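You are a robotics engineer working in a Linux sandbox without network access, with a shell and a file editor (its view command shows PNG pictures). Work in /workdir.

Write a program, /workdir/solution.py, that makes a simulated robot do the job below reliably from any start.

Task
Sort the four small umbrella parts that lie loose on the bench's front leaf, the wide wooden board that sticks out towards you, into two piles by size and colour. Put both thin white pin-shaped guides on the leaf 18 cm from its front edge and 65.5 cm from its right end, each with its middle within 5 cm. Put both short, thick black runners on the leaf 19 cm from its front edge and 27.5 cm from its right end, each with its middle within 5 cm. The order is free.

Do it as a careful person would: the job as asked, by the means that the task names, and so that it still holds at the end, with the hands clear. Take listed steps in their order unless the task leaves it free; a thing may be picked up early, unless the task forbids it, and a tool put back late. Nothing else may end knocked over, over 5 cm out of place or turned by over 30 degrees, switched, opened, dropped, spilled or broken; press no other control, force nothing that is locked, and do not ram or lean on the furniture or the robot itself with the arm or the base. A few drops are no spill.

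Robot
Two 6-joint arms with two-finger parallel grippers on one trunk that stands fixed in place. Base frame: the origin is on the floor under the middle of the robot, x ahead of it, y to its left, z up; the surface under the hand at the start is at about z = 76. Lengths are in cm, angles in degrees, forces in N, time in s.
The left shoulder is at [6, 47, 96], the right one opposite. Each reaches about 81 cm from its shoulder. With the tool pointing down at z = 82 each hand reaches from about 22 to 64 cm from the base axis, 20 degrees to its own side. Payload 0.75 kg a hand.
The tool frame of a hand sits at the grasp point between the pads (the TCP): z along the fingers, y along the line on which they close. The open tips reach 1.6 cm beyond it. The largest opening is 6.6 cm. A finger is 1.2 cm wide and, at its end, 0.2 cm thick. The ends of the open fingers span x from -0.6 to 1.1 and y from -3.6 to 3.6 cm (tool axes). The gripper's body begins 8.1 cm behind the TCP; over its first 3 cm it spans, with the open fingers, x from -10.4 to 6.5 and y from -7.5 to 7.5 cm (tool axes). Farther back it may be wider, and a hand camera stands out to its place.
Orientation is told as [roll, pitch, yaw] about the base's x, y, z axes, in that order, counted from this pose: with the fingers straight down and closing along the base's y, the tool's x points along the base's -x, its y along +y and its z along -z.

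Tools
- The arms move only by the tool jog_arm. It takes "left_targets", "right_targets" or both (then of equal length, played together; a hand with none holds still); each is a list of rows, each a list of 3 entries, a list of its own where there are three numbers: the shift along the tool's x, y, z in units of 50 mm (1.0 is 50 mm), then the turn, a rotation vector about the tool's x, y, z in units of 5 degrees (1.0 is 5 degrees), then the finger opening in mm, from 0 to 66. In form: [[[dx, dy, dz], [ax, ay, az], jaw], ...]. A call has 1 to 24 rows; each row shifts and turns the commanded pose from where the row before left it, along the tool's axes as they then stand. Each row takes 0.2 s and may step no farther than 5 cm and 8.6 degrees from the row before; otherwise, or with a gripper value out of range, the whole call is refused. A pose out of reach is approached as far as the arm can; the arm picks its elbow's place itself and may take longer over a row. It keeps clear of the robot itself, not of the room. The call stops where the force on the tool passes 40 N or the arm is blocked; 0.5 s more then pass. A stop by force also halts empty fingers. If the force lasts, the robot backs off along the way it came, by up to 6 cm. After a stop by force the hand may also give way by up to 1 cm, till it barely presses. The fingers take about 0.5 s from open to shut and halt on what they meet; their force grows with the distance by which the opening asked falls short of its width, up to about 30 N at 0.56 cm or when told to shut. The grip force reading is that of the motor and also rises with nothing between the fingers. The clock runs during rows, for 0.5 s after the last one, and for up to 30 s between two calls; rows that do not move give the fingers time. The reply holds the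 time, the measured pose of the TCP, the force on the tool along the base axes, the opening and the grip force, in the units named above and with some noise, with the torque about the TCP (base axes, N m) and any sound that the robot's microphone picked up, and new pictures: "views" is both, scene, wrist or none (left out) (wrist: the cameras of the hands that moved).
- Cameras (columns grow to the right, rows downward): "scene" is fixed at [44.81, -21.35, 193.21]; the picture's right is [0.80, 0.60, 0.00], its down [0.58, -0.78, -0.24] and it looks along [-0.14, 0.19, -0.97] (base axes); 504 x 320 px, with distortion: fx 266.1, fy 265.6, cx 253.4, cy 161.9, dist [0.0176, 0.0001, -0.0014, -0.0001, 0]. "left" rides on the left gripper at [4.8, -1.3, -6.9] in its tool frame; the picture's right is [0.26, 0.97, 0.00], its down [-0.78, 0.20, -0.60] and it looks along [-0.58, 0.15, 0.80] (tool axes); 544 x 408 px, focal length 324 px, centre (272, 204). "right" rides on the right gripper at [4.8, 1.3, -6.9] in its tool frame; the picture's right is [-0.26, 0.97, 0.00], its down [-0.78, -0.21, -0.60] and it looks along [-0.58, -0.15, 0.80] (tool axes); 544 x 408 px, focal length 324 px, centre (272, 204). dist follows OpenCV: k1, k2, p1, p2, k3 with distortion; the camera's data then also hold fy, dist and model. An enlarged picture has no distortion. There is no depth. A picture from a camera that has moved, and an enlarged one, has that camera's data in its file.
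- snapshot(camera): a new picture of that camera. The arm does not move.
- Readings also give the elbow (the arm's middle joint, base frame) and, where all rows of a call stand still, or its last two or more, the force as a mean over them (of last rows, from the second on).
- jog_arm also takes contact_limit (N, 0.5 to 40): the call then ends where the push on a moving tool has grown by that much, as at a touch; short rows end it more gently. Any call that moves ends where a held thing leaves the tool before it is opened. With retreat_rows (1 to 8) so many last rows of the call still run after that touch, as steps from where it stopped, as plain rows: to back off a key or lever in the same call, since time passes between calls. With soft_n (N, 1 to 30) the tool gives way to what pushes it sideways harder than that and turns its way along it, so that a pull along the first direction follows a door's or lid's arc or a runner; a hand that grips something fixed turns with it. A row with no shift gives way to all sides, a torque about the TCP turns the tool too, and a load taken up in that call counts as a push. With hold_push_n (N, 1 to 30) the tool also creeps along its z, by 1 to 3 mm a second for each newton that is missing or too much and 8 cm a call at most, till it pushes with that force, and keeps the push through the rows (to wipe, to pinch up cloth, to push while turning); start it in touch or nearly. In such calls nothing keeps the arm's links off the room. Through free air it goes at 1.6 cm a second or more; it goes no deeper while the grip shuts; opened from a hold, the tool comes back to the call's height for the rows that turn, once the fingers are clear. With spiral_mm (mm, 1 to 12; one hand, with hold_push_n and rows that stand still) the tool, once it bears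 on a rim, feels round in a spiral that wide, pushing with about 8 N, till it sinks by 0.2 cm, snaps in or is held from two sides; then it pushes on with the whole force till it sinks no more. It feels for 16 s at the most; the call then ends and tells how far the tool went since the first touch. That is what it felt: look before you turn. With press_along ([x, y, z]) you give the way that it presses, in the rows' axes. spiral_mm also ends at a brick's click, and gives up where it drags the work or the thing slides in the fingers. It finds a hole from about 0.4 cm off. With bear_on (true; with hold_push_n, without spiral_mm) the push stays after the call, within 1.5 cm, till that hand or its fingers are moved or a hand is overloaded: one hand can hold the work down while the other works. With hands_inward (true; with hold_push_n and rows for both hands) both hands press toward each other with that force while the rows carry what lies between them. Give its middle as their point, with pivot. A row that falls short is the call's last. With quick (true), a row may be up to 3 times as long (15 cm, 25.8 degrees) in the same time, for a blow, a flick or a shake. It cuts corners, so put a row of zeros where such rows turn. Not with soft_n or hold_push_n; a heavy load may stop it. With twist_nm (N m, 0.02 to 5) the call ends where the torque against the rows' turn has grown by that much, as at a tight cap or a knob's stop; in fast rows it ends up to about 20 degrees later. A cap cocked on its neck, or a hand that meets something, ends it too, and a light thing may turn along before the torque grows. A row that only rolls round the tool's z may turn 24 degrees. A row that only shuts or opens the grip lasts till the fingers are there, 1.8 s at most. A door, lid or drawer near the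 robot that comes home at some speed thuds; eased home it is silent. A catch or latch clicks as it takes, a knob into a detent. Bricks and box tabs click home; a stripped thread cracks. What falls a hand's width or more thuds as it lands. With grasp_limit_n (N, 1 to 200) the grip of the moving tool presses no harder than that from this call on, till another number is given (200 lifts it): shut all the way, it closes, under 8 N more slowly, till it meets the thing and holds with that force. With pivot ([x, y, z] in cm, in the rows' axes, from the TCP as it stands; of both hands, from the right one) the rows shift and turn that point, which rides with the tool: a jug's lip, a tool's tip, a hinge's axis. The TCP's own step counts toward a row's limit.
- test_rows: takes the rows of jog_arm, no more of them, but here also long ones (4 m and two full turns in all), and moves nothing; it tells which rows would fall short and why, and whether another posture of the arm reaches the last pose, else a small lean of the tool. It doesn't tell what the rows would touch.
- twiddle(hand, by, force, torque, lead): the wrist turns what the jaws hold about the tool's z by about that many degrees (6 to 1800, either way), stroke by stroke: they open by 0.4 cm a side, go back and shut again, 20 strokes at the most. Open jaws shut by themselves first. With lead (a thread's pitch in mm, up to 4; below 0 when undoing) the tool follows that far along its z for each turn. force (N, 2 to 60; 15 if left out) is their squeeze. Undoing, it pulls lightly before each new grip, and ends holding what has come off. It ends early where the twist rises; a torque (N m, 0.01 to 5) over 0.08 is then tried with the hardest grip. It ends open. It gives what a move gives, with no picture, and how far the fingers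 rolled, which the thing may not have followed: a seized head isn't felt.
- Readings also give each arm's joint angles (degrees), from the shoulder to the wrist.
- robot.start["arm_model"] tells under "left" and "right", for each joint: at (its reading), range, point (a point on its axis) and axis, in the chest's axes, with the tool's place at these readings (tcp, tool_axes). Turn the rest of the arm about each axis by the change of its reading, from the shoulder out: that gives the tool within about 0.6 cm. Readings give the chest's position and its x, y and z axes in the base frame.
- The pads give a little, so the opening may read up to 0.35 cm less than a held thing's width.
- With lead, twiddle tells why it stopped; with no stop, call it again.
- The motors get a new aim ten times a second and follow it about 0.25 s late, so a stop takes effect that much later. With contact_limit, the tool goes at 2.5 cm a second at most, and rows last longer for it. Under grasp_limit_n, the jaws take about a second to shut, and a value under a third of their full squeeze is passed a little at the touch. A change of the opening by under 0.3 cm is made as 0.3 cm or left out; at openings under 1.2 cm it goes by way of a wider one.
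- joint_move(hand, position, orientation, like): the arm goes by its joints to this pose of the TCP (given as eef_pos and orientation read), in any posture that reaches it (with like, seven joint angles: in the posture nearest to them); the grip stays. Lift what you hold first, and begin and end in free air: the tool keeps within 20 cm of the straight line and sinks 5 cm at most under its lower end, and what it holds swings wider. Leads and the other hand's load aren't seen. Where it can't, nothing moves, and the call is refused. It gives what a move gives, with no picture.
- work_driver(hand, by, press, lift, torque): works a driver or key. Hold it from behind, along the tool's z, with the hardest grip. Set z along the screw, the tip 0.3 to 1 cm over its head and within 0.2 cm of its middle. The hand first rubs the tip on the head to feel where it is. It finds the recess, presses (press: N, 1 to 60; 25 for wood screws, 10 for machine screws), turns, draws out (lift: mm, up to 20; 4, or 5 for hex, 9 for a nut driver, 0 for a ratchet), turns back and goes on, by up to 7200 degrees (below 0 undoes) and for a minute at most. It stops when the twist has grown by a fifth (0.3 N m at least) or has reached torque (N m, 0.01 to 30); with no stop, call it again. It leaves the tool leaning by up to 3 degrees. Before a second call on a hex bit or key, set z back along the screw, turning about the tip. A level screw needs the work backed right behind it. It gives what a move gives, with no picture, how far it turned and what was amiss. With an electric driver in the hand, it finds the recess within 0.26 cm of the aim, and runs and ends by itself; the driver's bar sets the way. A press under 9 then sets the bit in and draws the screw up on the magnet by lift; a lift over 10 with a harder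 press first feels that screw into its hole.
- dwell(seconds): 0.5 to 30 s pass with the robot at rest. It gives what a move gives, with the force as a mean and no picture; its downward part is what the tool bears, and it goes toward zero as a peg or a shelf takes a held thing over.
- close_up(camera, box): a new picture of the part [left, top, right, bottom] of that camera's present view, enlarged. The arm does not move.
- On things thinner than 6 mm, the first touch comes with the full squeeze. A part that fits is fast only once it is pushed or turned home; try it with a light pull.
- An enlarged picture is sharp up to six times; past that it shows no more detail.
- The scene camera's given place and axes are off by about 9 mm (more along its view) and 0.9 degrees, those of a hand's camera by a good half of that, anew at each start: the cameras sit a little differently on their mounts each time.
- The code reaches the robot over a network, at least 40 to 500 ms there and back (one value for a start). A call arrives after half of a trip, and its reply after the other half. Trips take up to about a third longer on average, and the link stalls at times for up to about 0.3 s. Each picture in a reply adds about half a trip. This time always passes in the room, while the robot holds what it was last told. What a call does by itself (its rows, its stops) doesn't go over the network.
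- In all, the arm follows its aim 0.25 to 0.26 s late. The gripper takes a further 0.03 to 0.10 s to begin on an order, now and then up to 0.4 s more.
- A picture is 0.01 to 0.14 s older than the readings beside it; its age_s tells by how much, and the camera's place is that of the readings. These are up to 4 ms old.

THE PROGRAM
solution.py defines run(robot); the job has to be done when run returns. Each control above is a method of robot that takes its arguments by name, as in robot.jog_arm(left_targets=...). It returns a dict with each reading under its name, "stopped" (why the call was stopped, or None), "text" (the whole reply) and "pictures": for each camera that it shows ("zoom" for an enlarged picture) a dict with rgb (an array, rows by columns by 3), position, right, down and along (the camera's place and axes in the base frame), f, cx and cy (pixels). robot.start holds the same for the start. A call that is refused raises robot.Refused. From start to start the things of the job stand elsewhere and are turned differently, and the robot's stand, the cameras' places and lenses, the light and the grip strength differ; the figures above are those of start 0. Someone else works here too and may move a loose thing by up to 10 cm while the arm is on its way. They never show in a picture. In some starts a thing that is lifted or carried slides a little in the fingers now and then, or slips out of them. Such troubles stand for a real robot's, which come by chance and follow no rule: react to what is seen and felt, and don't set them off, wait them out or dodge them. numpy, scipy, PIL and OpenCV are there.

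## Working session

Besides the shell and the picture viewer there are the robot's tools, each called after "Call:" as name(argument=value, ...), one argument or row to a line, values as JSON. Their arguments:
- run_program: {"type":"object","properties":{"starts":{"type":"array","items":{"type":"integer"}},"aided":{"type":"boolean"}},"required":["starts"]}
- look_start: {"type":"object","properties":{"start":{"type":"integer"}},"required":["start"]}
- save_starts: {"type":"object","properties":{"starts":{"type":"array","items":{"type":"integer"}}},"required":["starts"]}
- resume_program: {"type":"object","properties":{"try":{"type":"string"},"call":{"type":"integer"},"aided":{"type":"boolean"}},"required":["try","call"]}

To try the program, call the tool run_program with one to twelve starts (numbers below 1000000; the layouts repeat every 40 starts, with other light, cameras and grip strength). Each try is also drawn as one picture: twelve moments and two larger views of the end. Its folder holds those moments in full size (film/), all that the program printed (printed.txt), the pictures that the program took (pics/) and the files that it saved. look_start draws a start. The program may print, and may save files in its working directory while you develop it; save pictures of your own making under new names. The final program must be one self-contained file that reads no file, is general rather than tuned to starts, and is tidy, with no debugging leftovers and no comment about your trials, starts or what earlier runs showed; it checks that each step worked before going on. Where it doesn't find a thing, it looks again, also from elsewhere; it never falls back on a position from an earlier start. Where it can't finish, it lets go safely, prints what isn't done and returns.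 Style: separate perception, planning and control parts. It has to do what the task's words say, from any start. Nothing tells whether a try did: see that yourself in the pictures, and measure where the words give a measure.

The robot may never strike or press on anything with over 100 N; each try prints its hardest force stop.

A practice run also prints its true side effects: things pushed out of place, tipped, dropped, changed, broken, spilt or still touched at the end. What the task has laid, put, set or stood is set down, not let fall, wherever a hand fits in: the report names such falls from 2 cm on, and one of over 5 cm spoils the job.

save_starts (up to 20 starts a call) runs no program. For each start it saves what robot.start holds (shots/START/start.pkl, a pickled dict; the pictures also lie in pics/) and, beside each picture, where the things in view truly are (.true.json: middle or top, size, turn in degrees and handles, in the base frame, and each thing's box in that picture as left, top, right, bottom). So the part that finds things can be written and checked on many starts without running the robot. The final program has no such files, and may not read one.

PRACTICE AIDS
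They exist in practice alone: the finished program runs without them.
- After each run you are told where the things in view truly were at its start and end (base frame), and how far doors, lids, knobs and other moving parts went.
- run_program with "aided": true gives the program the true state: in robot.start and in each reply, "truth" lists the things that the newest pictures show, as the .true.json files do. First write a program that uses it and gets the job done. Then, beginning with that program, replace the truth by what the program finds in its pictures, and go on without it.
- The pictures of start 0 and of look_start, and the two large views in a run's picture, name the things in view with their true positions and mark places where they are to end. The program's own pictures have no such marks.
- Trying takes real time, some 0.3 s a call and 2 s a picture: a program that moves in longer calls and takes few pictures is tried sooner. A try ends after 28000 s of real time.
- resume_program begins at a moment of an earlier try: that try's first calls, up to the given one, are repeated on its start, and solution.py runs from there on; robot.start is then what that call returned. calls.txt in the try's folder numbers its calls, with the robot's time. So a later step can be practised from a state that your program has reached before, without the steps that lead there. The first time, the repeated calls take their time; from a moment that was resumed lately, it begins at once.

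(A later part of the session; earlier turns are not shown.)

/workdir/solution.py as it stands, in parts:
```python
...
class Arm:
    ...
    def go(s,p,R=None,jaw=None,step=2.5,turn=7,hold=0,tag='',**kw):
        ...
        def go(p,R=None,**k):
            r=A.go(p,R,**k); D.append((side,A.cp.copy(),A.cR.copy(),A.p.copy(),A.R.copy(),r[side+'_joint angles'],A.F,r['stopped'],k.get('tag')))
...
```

View /workdir/dev/m.png

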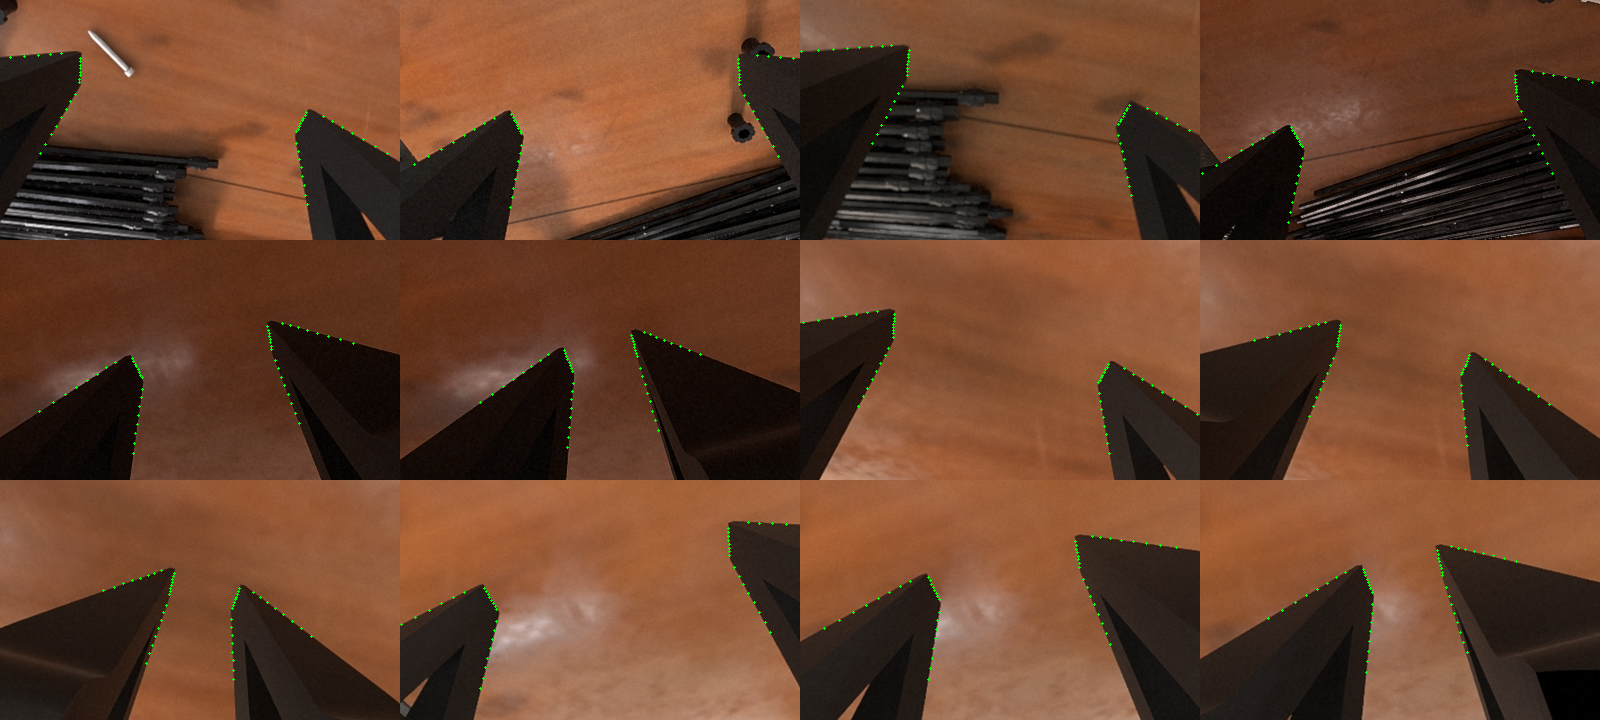

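```bash
cd /workdir/dev; df -h /workdir | tail -1; mkdir -p src; cat > src/a_head.py <<'E'
"""Sort the loose umbrella parts on the bench's front leaf into two piles.

The scene camera finds the leaf's edges and the parts. A hand camera then finds
one part relative to the fingers, the hand carries it to its pile and sets it down
by touch, and the scene camera checks the result. This repeats till all are in place.

Lengths are in cm and angles in degrees, in the base frame unless said otherwise.
"""
import itertools
from dataclasses import dataclass, replace
from typing import Optional

import cv2
import numpy as np
from scipy import ndimage
from scipy.optimize import least_squares, minimize
from scipy.spatial import cKDTree
from scipy.spatial.transform import Rotation

# ======================================================================================
# The job, its parts and the robot
# ======================================================================================

GUIDE, RUNNER = "guide", "runner"
PARTS_PER_PILE = 2
PILE_ON_LEAF = {GUIDE: (18.0, 65.5), RUNNER: (19.0, 27.5)}  # from front edge, right end
PILE_HAND = {GUIDE: "left", RUNNER: "right"}
PILE_SPREAD = {GUIDE: 1.6, RUNNER: 2.0}  # how far from a pile's middle its parts go
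PILE_RADIUS = {GUIDE: 3.4, RUNNER: 3.8}  # the 5 cm allowed, less the error of measuring

BENCH_Z = 76.0
CLUTTER_HEIGHT = 5.0  # of the stock that lies behind the leaf

# A part is a row of cylinders: (from, to) along its axis from its middle, and radius.
PROFILE = {GUIDE: ((-2.8, 2.35, 0.25), (2.35, 2.8, 0.4)),
           RUNNER: ((-1.6, 0.5, 0.75), (0.5, 1.6, 1.03))}
GUIDE_LENGTH, GUIDE_WIDTH, RUNNER_LENGTH = 5.6, 0.5, 3.2

TOOL_DOWN = np.diag([-1.0, 1.0, -1.0])
UP = np.array([0.0, 0.0, 1.0])
WIDE_OPEN = 6.6
TIP_Z = 1.6  # fingertips along the tool's z
PAD_X = 0.28  # middle of the pads along the tool's x
DECK_FRONT, DECK_TOP = 18.5, 83.5  # the robot's own deck, which carries the arms


class Setback(Exception):
    """A step did not work; the leaf has to be looked at anew."""


@dataclass(eq=False)
class Part:
    """A part on the bench. Its heading points to its thick end; None if it stands."""
    kind: str
    xy: np.ndarray
    heading: Optional[float]
    score: float = 1.0
    seen_by_hand: bool = False

    @property
    def stands(self):
        return self.heading is None

    @property
    def axis(self):
        return UP if self.stands else np.append(direction(self.heading), 0.0)

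    @property
    def middle(self):
        lying_height = np.mean([radius for _, _, radius in PROFILE[self.kind]])
        return np.append(self.xy, BENCH_Z + (RUNNER_LENGTH / 2 if self.stands else lying_height))

    def shifted(self, shift):
        return replace(self, xy=self.xy + shift)

    def cylinders(self, rings=2, corners=16):
        """Points on the surface, one array for each of the part's cylinders."""
        side = np.array([1.0, 0.0, 0.0]) if self.stands else UP
        angle = np.linspace(0, 2 * np.pi, corners, endpoint=False)[:, None]
        circle = np.cos(angle) * side + np.sin(angle) * np.cross(self.axis, side)
        middle, axis = self.middle, self.axis
        return [np.vstack([middle + at * axis + radius * circle
                           for at in np.linspace(begin, end, rings)])
                for begin, end, radius in PROFILE[self.kind]]

    def surface(self):
        return np.vstack(self.cylinders(rings=8, corners=10))


@dataclass(eq=False)
class Pose:
    """A tool frame: the TCP's position and the tool's axes as columns."""
    position: np.ndarray
    axes: np.ndarray

    def to_base(self, points):
        return self.position + np.asarray(points) @ self.axes.T

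    def to_tool(self, points):
        return (np.asarray(points) - self.position) @ self.axes

    def raised(self, height):
        return Pose(self.position + height * UP, self.axes)

    def towards(self, other, share):
        turn = rotation(share * rotation_vector(other.axes @ self.axes.T))
        return Pose(self.position + share * (other.position - self.position), turn @ self.axes)


def direction(heading):
    return np.array([np.cos(np.radians(heading)), np.sin(np.radians(heading))])


def heading_of(vector):
    return float(np.degrees(np.arctan2(vector[1], vector[0])))


def wrapped(angle, period=360.0):
    return (angle + period / 2) % period - period / 2


def distance(a, b):
    return float(np.linalg.norm(np.subtract(a, b)))


def rotation(vector):
    return Rotation.from_rotvec(vector, degrees=True).as_matrix()


def rotation_vector(matrix):
    return Rotation.from_matrix(matrix).as_rotvec(degrees=True)


def tool_axes(roll_pitch_yaw):
    return Rotation.from_euler("xyz", roll_pitch_yaw, degrees=True).as_matrix() @ TOOL_DOWN


def finger_section(side, opening, back):
    """Corners of a finger's cross-section, this far back from its tip, in the tool frame.

    The order is: outer and inner one on the camera's side, inner and outer one opposite.
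    """
    near, far = 0.78 + 0.2 * back, -0.19 - 0.36 * back
    inner, outer = opening / 2 + 0.1 * back, opening / 2 + 0.2 + 0.45 * back
    corners = [(near, outer), (near, inner), (far, inner), (far, outer)]
    return np.array([(x, side * y, TIP_Z - back) for x, y in corners])


E
cat > src/b_camera.py <<'E'
# ======================================================================================
# Perception
# ======================================================================================

@dataclass(eq=False)
class View:
    """A picture with its camera; axes holds right, down and along as columns."""
    rgb: np.ndarray
    position: np.ndarray
    axes: np.ndarray
    focal: np.ndarray
    centre: np.ndarray
    dist: np.ndarray
    hidden: Optional[np.ndarray] = None  # pixels that the fingers cover

    @classmethod
    def of(cls, picture):
        dist = picture.get("dist")
        return cls(rgb=np.asarray(picture["rgb"]),
                   position=np.array(picture["position"], float),
                   axes=np.column_stack([picture[name] for name in ("right", "down", "along")]),
                   focal=np.array([picture["f"], picture.get("fy") or picture["f"]]),
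                   centre=np.array([picture["cx"], picture["cy"]]) - 0.5,
                   dist=np.zeros(5) if dist is None else np.array(dist, float))

    @property
    def size(self):
        return np.array(self.rgb.shape[1::-1])

    def project(self, points):
        local = (np.asarray(points) - self.position) @ self.axes
        depth = np.maximum(local[..., 2], 0.1)
        x, y = local[..., 0] / depth, local[..., 1] / depth
        if self.dist.any():
            k1, k2, p1, p2, k3 = self.dist
            r2 = x * x + y * y
            radial = 1 + r2 * (k1 + r2 * (k2 + r2 * k3))
            x, y = (x * radial + 2 * p1 * x * y + p2 * (r2 + 2 * x * x),
                    y * radial + 2 * p2 * x * y + p1 * (r2 + 2 * y * y))
        return np.stack([x, y], axis=-1) * self.focal + self.centre

    def shows(self, xy, margin=0.0):
        """Whether the bench is in the picture this far all round a place."""
        ring = [np.append(xy + margin * direction(angle), BENCH_Z) for angle in range(0, 360, 45)]
        pixels = self.project(ring)
        return bool(np.all((pixels >= 0) & (pixels <= self.size - 1)))


class TopView:
    """A picture laid onto a square of a level plane; rows run along x, columns along y."""

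    def __init__(self, view, middle, reach, cell, height=0.0):
        self.cell = cell
        self.origin = np.asarray(middle, float) - reach
        count = int(2 * reach / cell) + 1
        self.places = self.origin + cell * np.moveaxis(np.indices((count, count)), 0, -1)
        level = np.full((count, count, 1), BENCH_Z + height)
        pixels = view.project(np.concatenate([self.places, level], axis=-1)).astype(np.float32)
        smooth = cv2.GaussianBlur(view.rgb.astype(np.float32), (0, 0), 0.7)
        self.rgb = cv2.remap(smooth, pixels, None, cv2.INTER_LINEAR)
        shown = np.ones(view.rgb.shape[:2], np.float32)
        if view.hidden is not None:
            shown[view.hidden] = 0
        self.shown = cv2.remap(shown, pixels, None, cv2.INTER_LINEAR) > 0.99

    def disc(self, diameter):
        size = 2 * int(round(diameter / self.cell / 2)) + 1
        return cv2.getStructuringElement(cv2.MORPH_ELLIPSE, (size, size))

    def opened(self, mask, diameter):
        return cv2.morphologyEx(mask.astype(np.uint8), cv2.MORPH_OPEN, self.disc(diameter)) > 0

    def closed(self, mask, diameter):
        return cv2.morphologyEx(mask.astype(np.uint8), cv2.MORPH_CLOSE, self.disc(diameter)) > 0


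def redness(rgb):
    """About 0.4 for the wood, lit or shaded, and 0 for anything grey."""
    return (rgb[..., 0] - rgb[..., 1]) / (rgb[..., 0] + 15.0)


# ---- The leaf ------------------------------------------------------------------------

@dataclass(eq=False)
class Leaf:
    """The leaf's front right corner, its axes (rows: backwards, leftwards), and the
    places on the bench that other things take up."""
    corner: np.ndarray
    axes: np.ndarray
    clutter: np.ndarray

    def place(self, from_front, from_right):
        return self.corner + np.array([from_front, from_right]) @ self.axes

    def measure(self, xy):
        return (xy - self.corner) @ self.axes.T

    def pile(self, kind):
        return self.place(*PILE_ON_LEAF[kind])


def densest(values, width):
    """Mask of the largest group of values that lie within this width."""
    ordered = np.sort(values)
    counts = np.searchsorted(ordered, ordered + width) - np.arange(len(ordered))
    low = ordered[np.argmax(counts)]
    return (values >= low) & (values <= low + width)


def find_leaf(view):
    """The leaf in a whole scene picture, or None if its edges don't show well enough."""
    top = TopView(view, middle=(60.0, 0.0), reach=90.0, cell=0.25)
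    red = redness(top.rgb) * top.shown
    if np.count_nonzero(red > 0.2) * top.cell ** 2 < 1000:
        return None
    wood_red = np.median(red[red > 0.2])
    labels, _ = ndimage.label(top.closed(top.opened(red > 0.55 * wood_red, 1.0), 1.0))
    wood = labels == 1 + np.argmax(np.bincount(labels.ravel())[1:])
    inside = ndimage.binary_erosion(top.shown, iterations=4)

    columns = np.flatnonzero(wood.any(axis=0))
    cells = wood.argmax(axis=0)[columns], columns
    front = top.places[cells][inside[cells]]
    if len(front) * top.cell < 40:
        return None
    groups = [densest(front @ direction(angle), 0.8) for angle in np.arange(-30, 30, 0.25)]
    front = front[max(groups, key=np.count_nonzero)]
    slope = np.polyfit(front[:, 1], front[:, 0], 1)[0]
    turn = -np.degrees(np.arctan(slope))
    axes = np.array([direction(turn), direction(turn + 90)])
    front_at = np.median(front @ axes[0])

    rows = np.flatnonzero(wood.any(axis=1))
    cells = rows, wood.argmax(axis=1)[rows]
    end = top.places[cells][inside[cells]] @ axes.T
    end = end[(end[:, 0] > front_at + 1.5) & (end[:, 0] < front_at + 25), 1]
    if len(front) * top.cell < 40 or len(end) * top.cell < 8:
        return None
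    end = end[densest(end, 0.8)]
    if len(end) * top.cell < 8:
        return None
    corner = np.array([front_at, end.mean()]) @ axes - top.cell / 2

    on_bench = np.all((top.places - corner) @ axes.T > 1.5, axis=-1) & top.shown
    dark = (red < 0.55 * wood_red) & (top.rgb[..., 0] < 0.6 * np.median(top.rgb[wood, 0]))
    labels, _ = ndimage.label(top.opened(top.closed(dark & on_bench, 0.5), 0.5))
    large = np.bincount(labels.ravel()) * top.cell ** 2 > 25
    clutter = ndimage.binary_fill_holes(top.closed(large[labels] & (labels > 0), 2.0))
    return Leaf(corner, axes, top.places[::2, ::2][clutter[::2, ::2]])


E
cat > src/d_plan.py <<'E'
# ======================================================================================
# Planning
# ======================================================================================

WRIST_TO_TCP = 20.0
EASY_REACH, FULL_REACH = 57.5, 59.7  # shoulder to wrist: for planning, and at the most
MAX_WRIST_TURN = 115.0  # from the line shoulder to hand
ROOM_WANTED = 1.5  # between the hand and other things
PASSING_HEIGHT = RUNNER_LENGTH + 1.1  # clears a standing runner
CARRY_HEIGHT = 2.5


def hand_points(opening):
    """Points on the fingers and on the underside of the gripper, in the tool frame."""
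    sections = [finger_section(side, opening, back)
                for side in (-1, 1) for back in (0.0, 0.7, 1.5, 2.3, 3.2, 4.2, 5.5)]
    middles = [(section + np.roll(section, 1, axis=0)) / 2 for section in sections]
    rail = itertools.product((-3.0, 3.0), (-7.5, -4.0, 4.0, 7.5), (-8.1,))
    bracket = itertools.product((-10.4, -7.0), (-3.5, 0.0, 3.5), (-8.1,))
    camera = itertools.product((4.0, 6.5), (-3.0, 0.0, 3.0), (-6.5,))
    return np.vstack(sections + middles + [list(rail), list(bracket), list(camera)])


class Obstacles:
    """What a hand has to keep clear of: other parts, the clutter and the robot's deck."""

    def __init__(self, parts, clutter):
        self.parts = cKDTree(np.vstack([part.surface() for part in parts])) if parts else None
        self.clutter = cKDTree(clutter) if len(clutter) else None

    def room(self, points):
        """The least distance of these points from any obstacle."""
        gaps = [np.maximum(points[:, 0] - DECK_FRONT, points[:, 2] - DECK_TOP)]
        if self.parts is not None:
            gaps.append(self.parts.query(points)[0])
        if self.clutter is not None:
            beside = self.clutter.query(points[:, :2], distance_upper_bound=10.0)[0]
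            gaps.append(np.maximum(beside, points[:, 2] - BENCH_Z - CLUTTER_HEIGHT))
        return float(min(gap.min() for gap in gaps))

    def crowding(self, points, wanted=ROOM_WANTED):
        """A cost that grows as the points get less room than wanted."""
        return 150.0 * max(0.0, 1.0 - self.room(points) / wanted) ** 2


@dataclass(eq=False)
class Grasp:
    """A way to hold a part: the tool's roll, pitch and yaw over it."""
    part: Part
    roll: float
    pitch: float
    yaw: float
    cost: float = 0.0

    @property
    def opening(self):
        return 2.4 if self.part.kind == GUIDE else 4.0

    @property
    def widths(self):
        """The least and the greatest opening that means the part is held."""
        return (0.15, 0.95) if self.part.kind == GUIDE else (1.0, 2.5)

    def pose(self):
        """The tool's pose: a guide's middle between the tips, a runner's crown between the pads."""
        part = self.part
        if part.kind == GUIDE:
            along_part, along_tool = 0.0, 1.25
        else:
            along_part, along_tool = (1.0, 0.3) if part.stands else (0.8, 0.7)
        axes = tool_axes([self.roll, self.pitch, self.yaw])
        return Pose(part.middle + along_part * part.axis - axes @ [PAD_X, 0.0, along_tool], axes)

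    def over(self, height, stand_back=0.0):
        """The pose drawn back along the tool till the wide open tips are this high."""
        pose = self.pose()
        lowest = pose.to_base(hand_points(WIDE_OPEN))[:, 2].min()
        back = (BENCH_Z + height - lowest) / -pose.axes[2, 2]
        sideways = np.append(-stand_back * direction(self.yaw), 0.0)
        return Pose(pose.to_base([0.0, 0.0, -back]) + sideways, pose.axes)

    def far_look(self):
        return self.over(12.0, stand_back=4.0)

    def near_look(self):
        return self.over(PASSING_HEIGHT + 0.3, stand_back=0.0 if self.part.stands else 1.5)

    def entry(self):
        return self.over(PASSING_HEIGHT)

    def on(self, part):
        """The same grasp on the part as it has now been seen."""
        turn = 0.0 if part.stands else wrapped(part.heading - self.part.heading, 180.0)
        return replace(self, part=part, yaw=self.yaw + turn)


def stretch(shoulder, pose):
    return distance(pose.to_base([0.0, 0.0, -WRIST_TO_TCP]), shoulder)


def body_clears_bench(pose):
    points = hand_points(0.0)
    return pose.to_base(points[points[:, 2] < -6])[:, 2].min() > BENCH_Z + 2.2


def cheapest(options, extra_cost):
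    """The option with the least sum of its own cost and an extra cost, which may be infinite."""
    best = None
    for option in sorted(options, key=lambda option: option.cost):
        if best is not None and option.cost >= best.cost:
            break
        total = option.cost + extra_cost(option)
        if total < (np.inf if best is None else best.cost):
            best = replace(option, cost=total)
    return best


def plan_grasp(shoulder, part, obstacles):
    """The most upright grasp that is in reach and has room, or None.

    Far parts need a leaning tool; a guide may also be taken a little askew, as the
    fingers turn it into line.
    """
    outward = heading_of(part.xy - shoulder[:2])
    if part.stands:
        yaws = [(outward + turn, 0.0) for turn in range(-110, 111, 10)]
        rolls = (0,)
    else:
        skews = (0, -12, 12, -24, 24) if part.kind == GUIDE else (0, -12, 12)
        yaws = [(part.heading + flip + skew, skew) for flip in (0, 180) for skew in skews]
        rolls = range(-20, 21, 4)
    options = [Grasp(part, roll, pitch, wrapped(yaw),
                     cost=0.4 * abs(pitch) + 0.02 * pitch ** 2 + abs(roll) + 0.1 * roll ** 2
                     + 0.9 * abs(skew) + 0.06 * abs(wrapped(yaw - 0.6 * outward)))
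               for (yaw, skew), pitch, roll in itertools.product(yaws, range(-44, 29, 4), rolls)
               if abs(wrapped(yaw - outward)) <= MAX_WRIST_TURN]

    def extra_cost(grasp):
        pose = grasp.pose()
        if (stretch(shoulder, pose) > EASY_REACH or not body_clears_bench(pose)
                or stretch(shoulder, grasp.far_look()) > FULL_REACH - 0.7):
            return np.inf
        return obstacles.crowding(pose.to_base(hand_points(grasp.opening)))

    return cheapest(options, extra_cost)


def plan_release(shoulder, grasp, middle, obstacles, radius, spread=0.0, room=ROOM_WANTED):
    """How to set a held part down within a radius round a place, or None.

    With a spread, the part goes that far beyond the middle, so that the next one fits
    beside it on the near side.
    """
    outward = heading_of(middle - shoulder[:2])
    onward = heading_of(middle - grasp.part.xy)
    steps = np.linspace(-radius, radius, 13)
    shifts = [np.array(shift) for shift in itertools.product(steps, steps)
              if np.hypot(*shift) <= radius]
    options = []
    for turn in range(-180, 181, 15):
        yaw = grasp.yaw + turn
        if abs(yaw - outward) > MAX_WRIST_TURN:
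            continue
        part, wish = grasp.part, spread * direction(onward)
        if not part.stands:
            part = replace(part, heading=yaw + 180.0 * round((part.heading - grasp.yaw) / 180))
        if part.kind == GUIDE:
            wish = spread * direction(onward + wrapped(yaw + 90 - onward, 180.0))
        options += [Grasp(replace(part, xy=middle + shift), 0.0, grasp.pitch, yaw,
                          cost=8.0 * distance(shift, wish) + 0.03 * abs(turn)
                          + 0.04 * abs(yaw - outward))
                    for shift in shifts]

    def extra_cost(release):
        pose = release.pose()
        if stretch(shoulder, pose) > EASY_REACH:
            return np.inf
        hand = pose.to_base(hand_points(release.opening))
        return obstacles.crowding(np.vstack([hand, release.part.surface()]), room)

    return cheapest(options, extra_cost)


def plan_carry_height(grasp, release, obstacles):
    """How high to lift the part: no higher than its straight way needs."""
    begin, end = grasp.pose(), release.pose()
    points = np.vstack([hand_points(grasp.widths[1]), begin.to_tool(grasp.part.surface())])
    way = [begin.towards(end, share).raised(CARRY_HEIGHT) for share in np.linspace(0, 1, 30)]
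    rooms = [obstacles.room(pose.to_base(points)) for pose in way]
    enough = min(ROOM_WANTED, rooms[0] - 0.1, rooms[-1] - 0.1)
    return CARRY_HEIGHT if min(rooms) >= max(enough, 0.8) else PASSING_HEIGHT


E
cat > src/e_ctrl.py <<'E'
# ======================================================================================
# Control
# ======================================================================================

JOINTS = [0, 1, 3, 4, 5, 6]  # the readings that belong to real joints
FAST, STEADY, SLOW = 3.0, 1.6, 0.6  # cm a row, on average
MAX_ROWS, MAX_ROW_SHIFT, MAX_ROW_TURN = 24, 4.9, 8.4


class Kinematics:
    """Joint angles to tool pose and back, from the robot's own arm model."""

    def __init__(self, model, chest):
        self.angles = np.array(model["at"], float)[JOINTS]
        self.points = chest.to_base(model["point"])[JOINTS]
        self.axes = (np.array(model["axis"]) @ chest.axes.T)[JOINTS]
        axes = Rotation.from_matrix(chest.axes @ np.transpose(model["tool_axes"])).as_matrix()
        self.tool = Pose(chest.to_base(model["tcp"]), axes)
        self.shoulder = self.points[1]

    def _chain(self, angles):
        turn, shift, axes, points = np.eye(3), np.zeros(3), [], []
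        steps = rotation(self.axes * (angles - self.angles)[:, None])
        for axis, point, step in zip(self.axes, self.points, steps):
            axes.append(turn @ axis)
            points.append(turn @ point + shift)
            turn, shift = turn @ step, shift + turn @ (point - step @ point)
        pose = Pose(turn @ self.tool.position + shift, turn @ self.tool.axes)
        return pose, np.array(axes), np.array(points)

    def pose(self, angles):
        return self._chain(angles)[0]

    def solve(self, goal, near):
        """The joint angles for a pose, in the posture of the given ones."""
        angles = np.array(near, float)
        for _ in range(30):
            pose, axes, points = self._chain(angles)
            error = np.append(goal.position - pose.position,
                              rotation_vector(goal.axes @ pose.axes.T))
            if np.abs(error).max() < 0.002:
                return angles
            jacobian = np.hstack([np.radians(np.cross(axes, pose.position - points)), axes]).T
            step = np.linalg.lstsq(jacobian, error, rcond=1e-4)[0]
            angles += step * min(1.0, 8.0 / np.abs(step).max())
        raise Setback("a pose is out of reach")


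class Arm:
    """One arm, moved along straight lines with its joints' friction made up for.

    A joint only moves once its command leads it by a certain angle. The command is
    therefore kept as the wanted joint angles plus a lead, which swings to the edge of
    the friction band in whichever way the joint has to go.
    """

    def __init__(self, robot, side):
        self.robot, self.side = robot, side
        start = robot.start
        chest = Pose(np.array(start["chest position"]), np.transpose(start["chest axes"]))
        self.kinematics = Kinematics(start["arm_model"][side], chest)
        self.shoulder = self.kinematics.shoulder
        self._read(start)
        self.wanted = self.angles
        self.lead = np.array([0.0, -0.4, -0.4, 0.0, 0.0, 0.0])
        self.jaw = WIDE_OPEN

    def _read(self, reply):
        self.pose = Pose(np.array(reply[f"{self.side}_eef_pos"], float),
                         tool_axes(reply[f"{self.side}_orientation"]))
        self.opening = reply[f"{self.side}_opening"]
        self.angles = np.array(reply[f"{self.side}_joint angles"], float)[JOINTS]

    def _friction_band(self, pose):
        """The leads at which the joints slip; the shoulder's grow with its load."""
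        extra_reach = distance(pose.position[:2], self.shoulder[:2]) - 50.0
        low = np.array([-0.17, -2.1 - 0.038 * extra_reach, -1.0, -0.15, -0.27, -0.17])
        high = np.array([0.17, 0.33 - 0.012 * extra_reach, 0.0, 0.15, 0.35, 0.17])
        return low, high

    def _rows(self, begin, end):
        """Rows of jog_arm that take the commanded pose from one pose to another."""
        turn = rotation_vector(begin.axes.T @ end.axes)
        shift = end.position - begin.position
        count = 1 + int(max(np.linalg.norm(shift) / MAX_ROW_SHIFT,
                            np.linalg.norm(turn) / MAX_ROW_TURN))
        return [[(shift @ begin.towards(end, index / count).axes / count / 5.0).tolist(),
                 (turn / count / 5.0).tolist(), 10.0 * self.jaw] for index in range(count)]

    def _still_row(self, jaw):
        return [[0.0, 0.0, 0.0], [0.0, 0.0, 0.0], 10.0 * float(np.clip(jaw, 0.0, WIDE_OPEN))]

    def _play(self, rows, picture=False):
        """Run the rows and return the last reply; a stop is a setback."""
        for first in range(0, len(rows), MAX_ROWS):
            arguments = {f"{self.side}_targets": rows[first:first + MAX_ROWS]}
            if picture and first + MAX_ROWS >= len(rows):
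                arguments["views"] = "wrist"
            try:
                reply = self.robot.jog_arm(**arguments)
                self._read(reply)
                trouble = reply["stopped"]
            except self.robot.Refused as refusal:
                trouble = f"refused: {refusal}"
            if trouble:
                self.wanted, self.lead = self.angles, np.zeros(6)
                raise Setback(f"the {self.side} arm stopped ({trouble})")
        return reply

    def _line(self, goal, pace):
        """Rows for a straight move that sets off and arrives gently."""
        begin = self.kinematics.pose(self.wanted)
        turn = np.linalg.norm(rotation_vector(goal.axes @ begin.axes.T))
        count = 2 + int(max(distance(begin.position, goal.position) / pace, turn / 5.0))
        wanted, lead, rows = self.wanted, self.lead, []
        command = self.kinematics.pose(wanted + lead)
        for share in (1 - np.cos(np.linspace(0, np.pi, count + 1)[1:])) / 2:
            pose = begin.towards(goal, share)
            angles = self.kinematics.solve(pose, wanted)
            lead = np.clip(lead + 20.0 * (angles - wanted), *self._friction_band(pose))
            wanted, previous, command = angles, command, self.kinematics.pose(angles + lead)
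            rows += self._rows(previous, command)
        self.wanted, self.lead = wanted, lead
        return rows

    def move(self, goal, pace=FAST, jaw=None, picture=False):
        """Move through free air; with picture, return what the hand camera then sees."""
        if stretch(self.shoulder, goal) > FULL_REACH:
            raise Setback("a pose is out of reach")
        self.jaw = self.jaw if jaw is None else jaw
        rows = self._line(goal, pace) + [self._still_row(self.jaw)] * (3 if picture else 1)
        reply = self._play(rows, picture)
        # A slipping joint that ends off its aim shows that its friction band lies elsewhere.
        low, high = self._friction_band(goal)
        slipping = np.isclose(self.lead, low, atol=0.02) | np.isclose(self.lead, high, atol=0.02)
        self.lead = self.lead + np.where(slipping, 0.2, 1.0) * (self.wanted - self.angles)
        self.wanted = self.angles
        return reply["pictures"][self.side] if picture else None

    def move_exactly(self, goal, pace=STEADY, jaw=None, tolerance=0.2):
        for _ in range(3):
            self.move(goal, pace, jaw)
            if distance(self.pose.position[:2], goal.position[:2]) < tolerance:
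                return

    def lower(self, goal, till_touch):
        """Go down to a pose, or from there on till the hand bears lightly on something.

        The joints are soft, so a few millimetres past the touch make a few newtons.
        Returns how far above the pose the hand came to rest.
        """
        self._play(self._line(goal, SLOW) + [self._still_row(self.jaw)])
        for depth in np.arange(0.3, 2.0, 0.3) if till_touch else ():
            height = self.pose.position[2]
            if height - goal.position[2] + depth > 1.1:
                break
            self._play(self._line(goal.raised(-depth), SLOW))
            if height - self.pose.position[2] < 0.1:
                break
        self.lead, self.wanted = self.lead + self.wanted - self.angles, self.angles
        return self.pose.position[2] - goal.position[2]

    def ease(self):
        """Stop pressing: bring the command back to where friction alone holds the arm."""
        lead = np.mean(self._friction_band(self.pose), axis=0)
        rows = self._rows(self.kinematics.pose(self.wanted + self.lead),
                          self.kinematics.pose(self.angles + lead))
        self.wanted, self.lead = self.angles, lead
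        self._play(rows)

    def set_jaw(self, jaw):
        """Open or shut the fingers slowly, with the arm at rest."""
        count = 1 + int(abs(jaw - self.opening) / 0.6)
        steps = np.linspace(self.opening, jaw, count + 1)[1:]
        self.jaw = jaw
        self._play([self._still_row(step) for step in [*steps, jaw]])


class SceneCamera:
    """The fixed camera over the bench."""
    CLOSE_UP_CELL = 0.08  # cm of bench to a pixel

    def __init__(self, robot):
        self.robot = robot
        self.whole = View.of(robot.start["pictures"]["scene"])

    def look(self):
        self.whole = View.of(self.robot.snapshot(camera="scene")["pictures"]["scene"])
        return self.whole

    def close_up(self, xy):
        whole, point = self.whole, np.append(xy, BENCH_Z)
        cell = distance(point, whole.position) / whole.focal[0]
        size = np.round(whole.size / np.clip(cell / self.CLOSE_UP_CELL, 1.5, 6.0))
        corner = np.clip(np.round(whole.project(point) - size / 2), 0, whole.size - size)
        box = [int(value) for value in (*corner, *(corner + size))]
        return View.of(self.robot.close_up(camera="scene", box=box)["pictures"]["zoom"])


E
cat > logwrap.py <<'E'


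# ---- development only: record every call ----
import pickle as _pk, time as _time
class _Log:
    def __init__(s, robot):
        s._r=robot; s.start=robot.start; s.Refused=robot.Refused; s.log=[]; s._add('start',{},robot.start); s.tag=''
    def _add(s,name,kw,r):
        r=dict(r); r['pictures']={k:{**p,'rgb':cv2.imencode('.png',np.ascontiguousarray(p['rgb']))[1]} for k,p in (r.get('pictures') or {}).items()}
        import traceback
        s.log.append((name,kw,r,'/'.join(f.name for f in traceback.extract_stack()[:-2] if 'solution' in f.filename and f.name not in('run','<module>'))))
    def __getattr__(s,name):
        def f(**kw):
            r=getattr(s._r,name)(**kw); s._add(name,kw,r); return r
        return f
_run=run
def run(robot):
    L=_Log(robot)
    try: _run(L)
    finally: _pk.dump(L.log,open('log.pkl','wb'))
E
cat > aided_job.py <<'E'
def run(robot):
    arms={s:Arm(robot,s) for s in('left','right')}; scene=SceneCamera(robot)
    def park(a): a.move(Pose(np.array([27.,56*np.sign(a.shoulder[1]),98]),TOOL_DOWN),jaw=WIDE_OPEN)
    for a in arms.values(): park(a)
    leaf=find_leaf(scene.look())
    for n in range(8):
        T=robot.snapshot(camera='scene')['truth']
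        top=[t for t in T if 'leaf' in t['name']][0]['top']
        off=np.array([top[0]-14,top[1]-62.5])-leaf.corner
        true=Leaf(leaf.corner+off,np.eye(2),leaf.clutter+off)
        parts=[Part(GUIDE if 'guide' in t['name'] else RUNNER,np.array(t['centre'][:2]),None if t['centre'][2]>77.4 else t['yaw']) for t in T if 'guide' in t['name'] or 'runner' in t['name']]
        views=[]
        for p in parts:
            if not any(v.shows(p.xy-off,4) for v in views): views.append(scene.close_up(p.xy-off))
        todo=[p for p in parts if distance(p.xy,true.pile(p.kind))>PILE_RADIUS[p.kind]]
        if not todo: print('done',[round(distance(p.xy,true.pile(p.kind)),1) for p in parts]); return
        part=min(todo,key=lambda p:(p.kind==GUIDE,distance(p.xy,true.pile(p.kind))))
        arm=arms[PILE_HAND[part.kind]]; obs=Obstacles([p for p in parts if p is not part],true.clutter)
        g=plan_grasp(arm.shoulder,part,obs)
        if g is None: print('no grasp',part); return
        try:
            arm.move(g.far_look(),picture=True)
            arm.move(g.near_look(),STEADY,picture=True)
            T=robot.log[-1][2]['truth']
            if min(distance(t['centre'][:2],part.xy) for t in T if part.kind in t['name'])>0.5: raise Setback('moved')
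            first=sum(p.kind==part.kind for p in todo)>1
            rel=plan_release(arm.shoulder,g,true.pile(part.kind),obs,2.7,PILE_SPREAD[part.kind]*first); h=plan_carry_height(g,rel,obs)
            arm.move_exactly(g.entry(),jaw=g.opening)
            z=arm.lower(g.pose(),not part.stands); e=(arm.pose.position-g.pose().position)[:2]
            robot.snapshot(camera=arm.side)
            arm.set_jaw(0); w=arm.opening
            if not g.widths[0]<w<g.widths[1]: raise Setback('missed')
            arm.move(arm.pose.raised(h),STEADY)
            arm.move_exactly(rel.pose().raised(h+z))
            z2=arm.lower(rel.pose().raised(z),True); w2=arm.opening
            arm.ease(); arm.set_jaw(rel.opening)
            arm.move(rel.entry(),SLOW)
            print(part.kind,'rpy %d %d %d cost %.0f h %.1f'%(g.roll,g.pitch,g.yaw,g.cost,h),'e',e.round(2),'z %.2f %.2f w %.2f %.2f'%(z,z2,w,w2))
        except Setback as s:
            print('setback',s,robot.log[-1][3]); arm.set_jaw(g.opening)
        arm.move(Pose(np.append(arm.pose.position[:2]+2*direction(heading_of(arm.shoulder-arm.pose.position)),88),arm.pose.axes),STEADY); park(arm)
E
cat src/a_head.py src/b_camera.py src/d_plan.py src/e_ctrl.py aided_job.py logwrap.py > ../solution.py; cd ..; python3 - <<'E'
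from solution import *
import pickle,json,time
np.set_printoptions(precision=2,suppress=True)
for s in range(20):
    d=pickle.load(open(f'shots/{s}/start.pkl','rb')); T=json.load(open(f'shots/{s}/pics/000_scene.true.json'))['things']
    t=time.time(); leaf=find_leaf(View.of(d['pictures']['scene'])); top=[t for t in T if 'leaf' in t['name']][0]['top']
    if leaf is None: print(s,None); continue
    off=np.array([top[0]-14,top[1]-62.5])-leaf.corner; true=Leaf(leaf.corner+off,np.eye(2),leaf.clutter+off)
    print(s,off,'%.1f'%heading_of(leaf.axes[0]),len(leaf.clutter),end=' ')
    parts=[Part(GUIDE if 'guide' in t['name'] else RUNNER,np.array(t['centre'][:2]),None if t['centre'][2]>77.4 else t['yaw']) for t in T if 'guide' in t['name'] or 'runner' in t['name']]
    for p in parts:
        sh=np.array([6,47 if p.kind==GUIDE else -47,96.]); obs=Obstacles([q for q in parts if q is not p],true.clutter)
        g=plan_grasp(sh,p,obs); r=plan_release(sh,g,true.pile(p.kind),obs,2.7,2)
        print('|',p.kind[0],g.roll,g.pitch,int(g.yaw),'c%d'%g.cost,int(r.yaw),plan_carry_height(g,r,obs).__round__(1),end=' ')
    print('%.1fs'%(time.time()-t))
E
```

```text
/dev/vda        252G  1.5G   80G   2% /
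0 [-1.66  0.42] 0.1 12347 | g 0 0 -71 c2 -26 2.5 | r 0 -4 25 c2 70 4.3 | g 0 0 17 c3 -28 2.5 | r 0 0 28 c0 73 4.3 0.4s
1 None
2 [-1.02  0.05] 0.2 4178 | g 0 0 55 c5 25 2.5 | r 0 -8 33 c4 33 2.5 | g 0 16 -105 c15 -75 2.5 | r 0 0 31 c0 31 2.5 0.2s
3 None
4 [ 1.77 -0.72] -0.3 5619 | g -8 -16 13 c28 -47 2.5 | r 0 4 -32 c5 27 2.5 | g 0 0 -87 c3 -27 2.5 | r 0 -36 51 c92 36 4.3 0.6s
5 [1.47 0.08] -0.7 10750 | g 0 -8 -64 c6 -64 2.5 | r 0 -20 26 c16 -3 4.3 | g 0 0 -44 c0 -29 4.3 | r 0 0 48 c0 3 4.3 1.3s
6 None
7 [ 0.65 -0.44] -0.0 11267 | g 4 -12 -118 c18 -103 2.5 | r 0 -12 34 c8 34 4.3 | g 0 0 -113 c5 -98 2.5 | r 0 0 97 c4 37 4.3 0.5s
8 [ 1.5  -1.14] -0.1 4160 | g 0 0 -3 c1 -18 2.5 | r 0 -12 31 c7 31 2.5 | g 0 0 -83 c2 -68 2.5 | r 0 0 32 c0 32 2.5 0.2s
9 [-1.1  0.5] 0.4 4353 | g 0 0 -89 c3 -44 2.5 | r 0 0 25 c0 25 2.5 | g 0 0 -81 c2 -66 4.3 | r 0 0 34 c0 34 2.5 0.2s
10 [-0.95  0.92] 1.0 7900 | g 4 4 -85 c23 -25 4.3 | r 0 -32 23 c33 23 2.5 | g 4 12 -66 c57 -66 4.3 | r 0 -4 38 c2 38 2.5 0.6s
11 [ 0.21 -0.05] 0.3 9820 | g 0 0 52 c4 -38 2.5 | r 0 -4 30 c1 30 4.3 | g 0 0 -94 c3 -64 2.5 | r 0 0 41 c0 41 4.3 0.2s
12 [-1.78  3.01] 0.3 3707 | g 0 -4 -110 c6 -65 2.5 | r 0 0 24 c0 24 2.5 | g 0 8 -66 c6 -66 4.3 | r 0 0 36 c0 36 2.5 0.2s
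13 None
14 [ 1.57 -1.97] -0.3 7872 | g 0 0 4 c1 -26 2.5 | r 0 0 25 c0 25 2.5 | g -16 0 -75 c85 -45 4.3 | r 0 0 54 c1 84 4.3 1.3s
15 [-1.6  -1.79] 0.4 9080 | g 4 12 -28 c19 62 4.3 | r 0 -8 29 c4 74 4.3 | g 8 4 -65 c105 -65 4.3 | r 0 0 44 c2 74 4.3 3.2s
16 [1.28 0.73] -1.1 9465 | g 0 0 -112 c5 -67 2.5 | r 0 0 22 c0 22 2.5 | g 0 0 -89 c3 -44 2.5 | r 0 0 36 c0 36 4.3 0.2s
17 [0.64 0.35] 0.3 4828 | g -12 8 48 c35 -27 2.5 | r 0 0 21 c0 21 2.5 | g 0 0 41 c4 26 2.5 | r 0 0 15 c0 30 2.5 0.2s
18 [-1.98 -0.8 ] -0.4 6103 | g 0 0 -113 c5 -98 2.5 | r 0 -12 27 c7 102 2.5 | g 0 0 -86 c3 -116 2.5 | r 0 0 32 c0 62 4.3 1.4s
19 [1.28 2.03] -0.5 6805 | g 0 -8 -70 c7 -25 2.5 | r 0 -8 21 c4 21 2.5 | g 0 0 -43 c0 -43 2.5 | r 0 0 25 c0 25 2.5 0.2s
```

Call:
run_program(
  starts=[4,10,15],
  aided=true,
)

```text
start 4: the program ran to its end; ended at 146 s after 91 calls; force stops 0; side effects: none; picture: runs/006_start4/film.png
truly, at the start (base frame, cm): white spring guide middle [48.5, 1.2, 76.4], turned 13.0 degrees; bench front leaf top [40.0, 13.0, 76.0], turned -90.0 degrees; black runner middle [36.8, -13.5, 77.6], turned 117.0 degrees; white spring guide middle [32.0, 0.8, 76.4], turned 93.0 degrees; black runner middle [32.8, -13.7, 77.6], turned 6.0 degrees; umbrella shaft middle [61.1, -15.0, 77.8], turned -78.0 degrees; umbrella shaft middle [58.9, -11.5, 76.7], turned -80.0 degrees; umbrella shaft middle [62.9, -16.2, 77.9], turned -80.0 degrees; umbrella shaft middle [61.4, -15.0, 76.7], turned -81.0 degrees; umbrella shaft middle [63.8, -18.7, 76.7], turned -80.0 degrees; umbrella shaft middle [64.7, -15.0, 78.7], turned -81.0 degrees; umbrella shaft middle [64.3, -15.8, 77.5], turned -80.0 degrees; umbrella shaft middle [66.4, -20.1, 77.9], turned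 -81.0 degrees; umbrella shaft middle [66.7, -15.2, 79.1], turned -80.0 degrees; umbrella shaft middle [65.4, -16.4, 76.7], turned -80.0 degrees; umbrella shaft middle [67.2, -16.7, 77.8], turned -81.0 degrees
truly, at the end (base frame, cm): white spring guide middle [44.7, 17.6, 76.4], turned -34.0 degrees; bench front leaf top [40.0, 13.0, 76.0], turned -90.0 degrees; black runner middle [46.3, -22.9, 77.6], turned 116.0 degrees; white spring guide middle [43.1, 14.5, 76.4], turned 135.0 degrees; black runner middle [43.1, -21.0, 77.6], turned -39.0 degrees; spring coil middle [63.5, -56.7, 77.0], slid to -0.0 (shut 0.0, open -5.5); spring coil middle [63.9, -55.2, 77.5], slid to -0.0 (shut 0.0, open -5.5); spring coil middle [63.9, -66.8, 77.5], slid to -0.0 (shut 0.0, open -5.5); spring coil middle [63.4, -68.2, 77.0], slid to -0.0 (shut 0.0, open -5.5); spring coil middle [67.0, -54.9, 78.9], slid to 0.0 (shut 0.0, open -5.5)
truly, parts that move: spring coil slides from 0 (shut) to -55 (open) mm: -0 at the start, -0 to -0 on the way, 0 at the end
runner rpy 0 0 27 cost 0 h 2.5 e [-0.03 -0.04] z -0.17 -0.03 w 1.99 1.99
runner rpy 0 0 31 cost 0 h 2.5 e [-0.18  0.05] z -0.10 -0.19 w 1.97 1.97
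guide rpy -8 -16 13 cost 28 h 2.5 e [ 0.11 -0.37] z 0.46 -0.14 w 0.38 0.38
guide rpy 0 0 -87 cost 3 h 2.5 e [ 0.12 -0.01] z 0.08 -0.04 w 0.38 0.38
done [1.7, 1.6, 1.7, 2.1]

start 10: the program ran to its end; ended at 148 s after 85 calls; force stops 0; side effects: none; picture: runs/006_start10/film.png
truly, at the start (base frame, cm): white spring guide middle [47.0, 8.2, 76.4], turned -97.0 degrees; bench front leaf top [45.0, 18.0, 76.0], turned -90.0 degrees; black runner middle [54.8, -0.8, 77.6], turned -143.0 degrees; white spring guide middle [38.0, 7.8, 76.4], turned 138.0 degrees; black runner middle [35.7, 2.0, 77.6], turned -173.0 degrees; umbrella shaft middle [63.9, -6.5, 76.7], turned -80.0 degrees; umbrella shaft middle [66.1, -10.0, 77.8], turned -78.0 degrees
truly, at the end (base frame, cm): white spring guide middle [50.0, 22.3, 76.4], turned -40.0 degrees; bench front leaf top [45.0, 18.0, 76.0], turned -90.0 degrees; black runner middle [49.9, -19.3, 77.6], turned -143.0 degrees; white spring guide middle [48.1, 19.5, 76.4], turned 135.0 degrees; black runner middle [49.9, -15.9, 77.6], turned -142.0 degrees
runner rpy 0 -32 23 cost 33 h 2.5 e [-0.04  0.06] z 0.11 -0.10 w 1.99 1.99
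runner rpy 0 -4 38 cost 2 h 2.5 e [0.15 0.21] z 0.00 0.11 w 1.99 1.96
guide rpy 0 0 -97 cost 4 h 2.5 e [-0.04  0.06] z 0.11 -0.08 w 0.38 0.38
guide rpy 0 0 -42 cost 1 h 2.5 e [-0.14  0.02] z 0.11 -0.06 w 0.38 0.38
done [1.6, 2.3, 1.7, 1.1]

start 15: the program ran to its end; ended at 141 s after 86 calls; force stops 0; side effects: none; picture: runs/006_start15/film.png
truly, at the start (base frame, cm): white spring guide middle [42.6, 9.7, 76.4], turned 152.0 degrees; bench front leaf top [35.0, 18.0, 76.0], turned -90.0 degrees; black runner middle [44.4, -1.5, 77.6], turned -13.0 degrees; white spring guide middle [25.2, 8.0, 76.4], turned -53.0 degrees; black runner middle [36.5, -4.1, 77.6], turned -22.0 degrees; umbrella shaft middle [56.1, -10.0, 77.8], turned -78.0 degrees; umbrella shaft middle [53.9, -6.5, 76.7], turned -80.0 degrees; umbrella shaft middle [56.4, -10.0, 76.7], turned -81.0 degrees; umbrella shaft middle [58.0, -11.2, 77.9], turned -80.0 degrees; umbrella shaft middle [59.7, -10.0, 78.7], turned -81.0 degrees; umbrella shaft middle [59.3, -10.8, 77.5], turned -80.0 degrees; umbrella shaft middle [58.8, -13.7, 76.7], turned -80.0 degrees; umbrella shaft middle [61.7, -10.2, 79.1], turned -80.0 degrees; umbrella shaft middle [61.4, -15.1, 77.9], turned -81.0 degrees; umbrella shaft middle [60.4, -11.3, 76.7], turned -80.0 degrees; umbrella shaft middle [62.2, -11.6, 77.8], turned -81.0 degrees
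truly, at the end (base frame, cm): white spring guide middle [40.0, 22.3, 76.4], turned 152.0 degrees; bench front leaf top [35.0, 18.0, 76.0], turned -90.0 degrees; black runner middle [40.1, -15.5, 77.6], turned 33.0 degrees; white spring guide middle [38.6, 19.4, 76.4], turned -39.0 degrees; black runner middle [40.3, -18.8, 77.6], turned -21.0 degrees; spring coil middle [58.5, -51.7, 77.0], slid to -0.0 (shut 0.0, open -5.5); spring coil middle [58.9, -50.2, 77.5], slid to -0.0 (shut 0.0, open -5.5); spring coil middle [58.9, -61.8, 77.5], slid to -0.0 (shut 0.0, open -5.5); spring coil middle [58.5, -63.2, 77.0], slid to -0.0 (shut 0.0, open -5.5); spring coil middle [62.0, -61.5, 78.8], slid to 0.0 (shut 0.0, open -5.5); spring coil middle [62.0, -49.9, 78.9], slid to 0.0 (shut 0.0, open -5.5); spring coil middle [63.2, -50.1, 78.9], slid to 0.0 (shut 0.0, open -5.5); spring coil middle [58.6, -73.5, 77.5], slid to -0.0 (shut 0.0, open -5.5); spring coil middle [63.6, -61.7, 79.1], slid to 0.0 (shut 0.0, open -5.5); spring coil middle [58.0, -74.9, 77.0], slid to -0.0 (shut 0.0, open -5.5); spring coil middle [65.1, -51.7, 78.8], slid to 0.0 (shut 0.0, open -5.5)
truly, parts that move: spring coil slides from 0 (shut) to -55 (open) mm: -0 at the start, -0 to -0 on the way, 0 at the end
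runner rpy 0 0 34 cost 0 h 2.5 e [-0.06  0.23] z 0.18 -0.20 w 1.98 1.98
runner rpy 0 -8 29 cost 4 h 2.5 e [0.2  0.16] z 0.23 -0.05 w 1.99 1.99
guide rpy 0 0 -28 cost 0 h 2.5 e [-0.02  0.17] z -0.03 0.17 w 0.38 0.38
guide rpy 0 8 -53 cost 7 h 2.5 e [-0.07 -0.02] z -0.05 0.09 w 0.38 0.38
done [1.6, 1.5, 1.6, 1.8]
```

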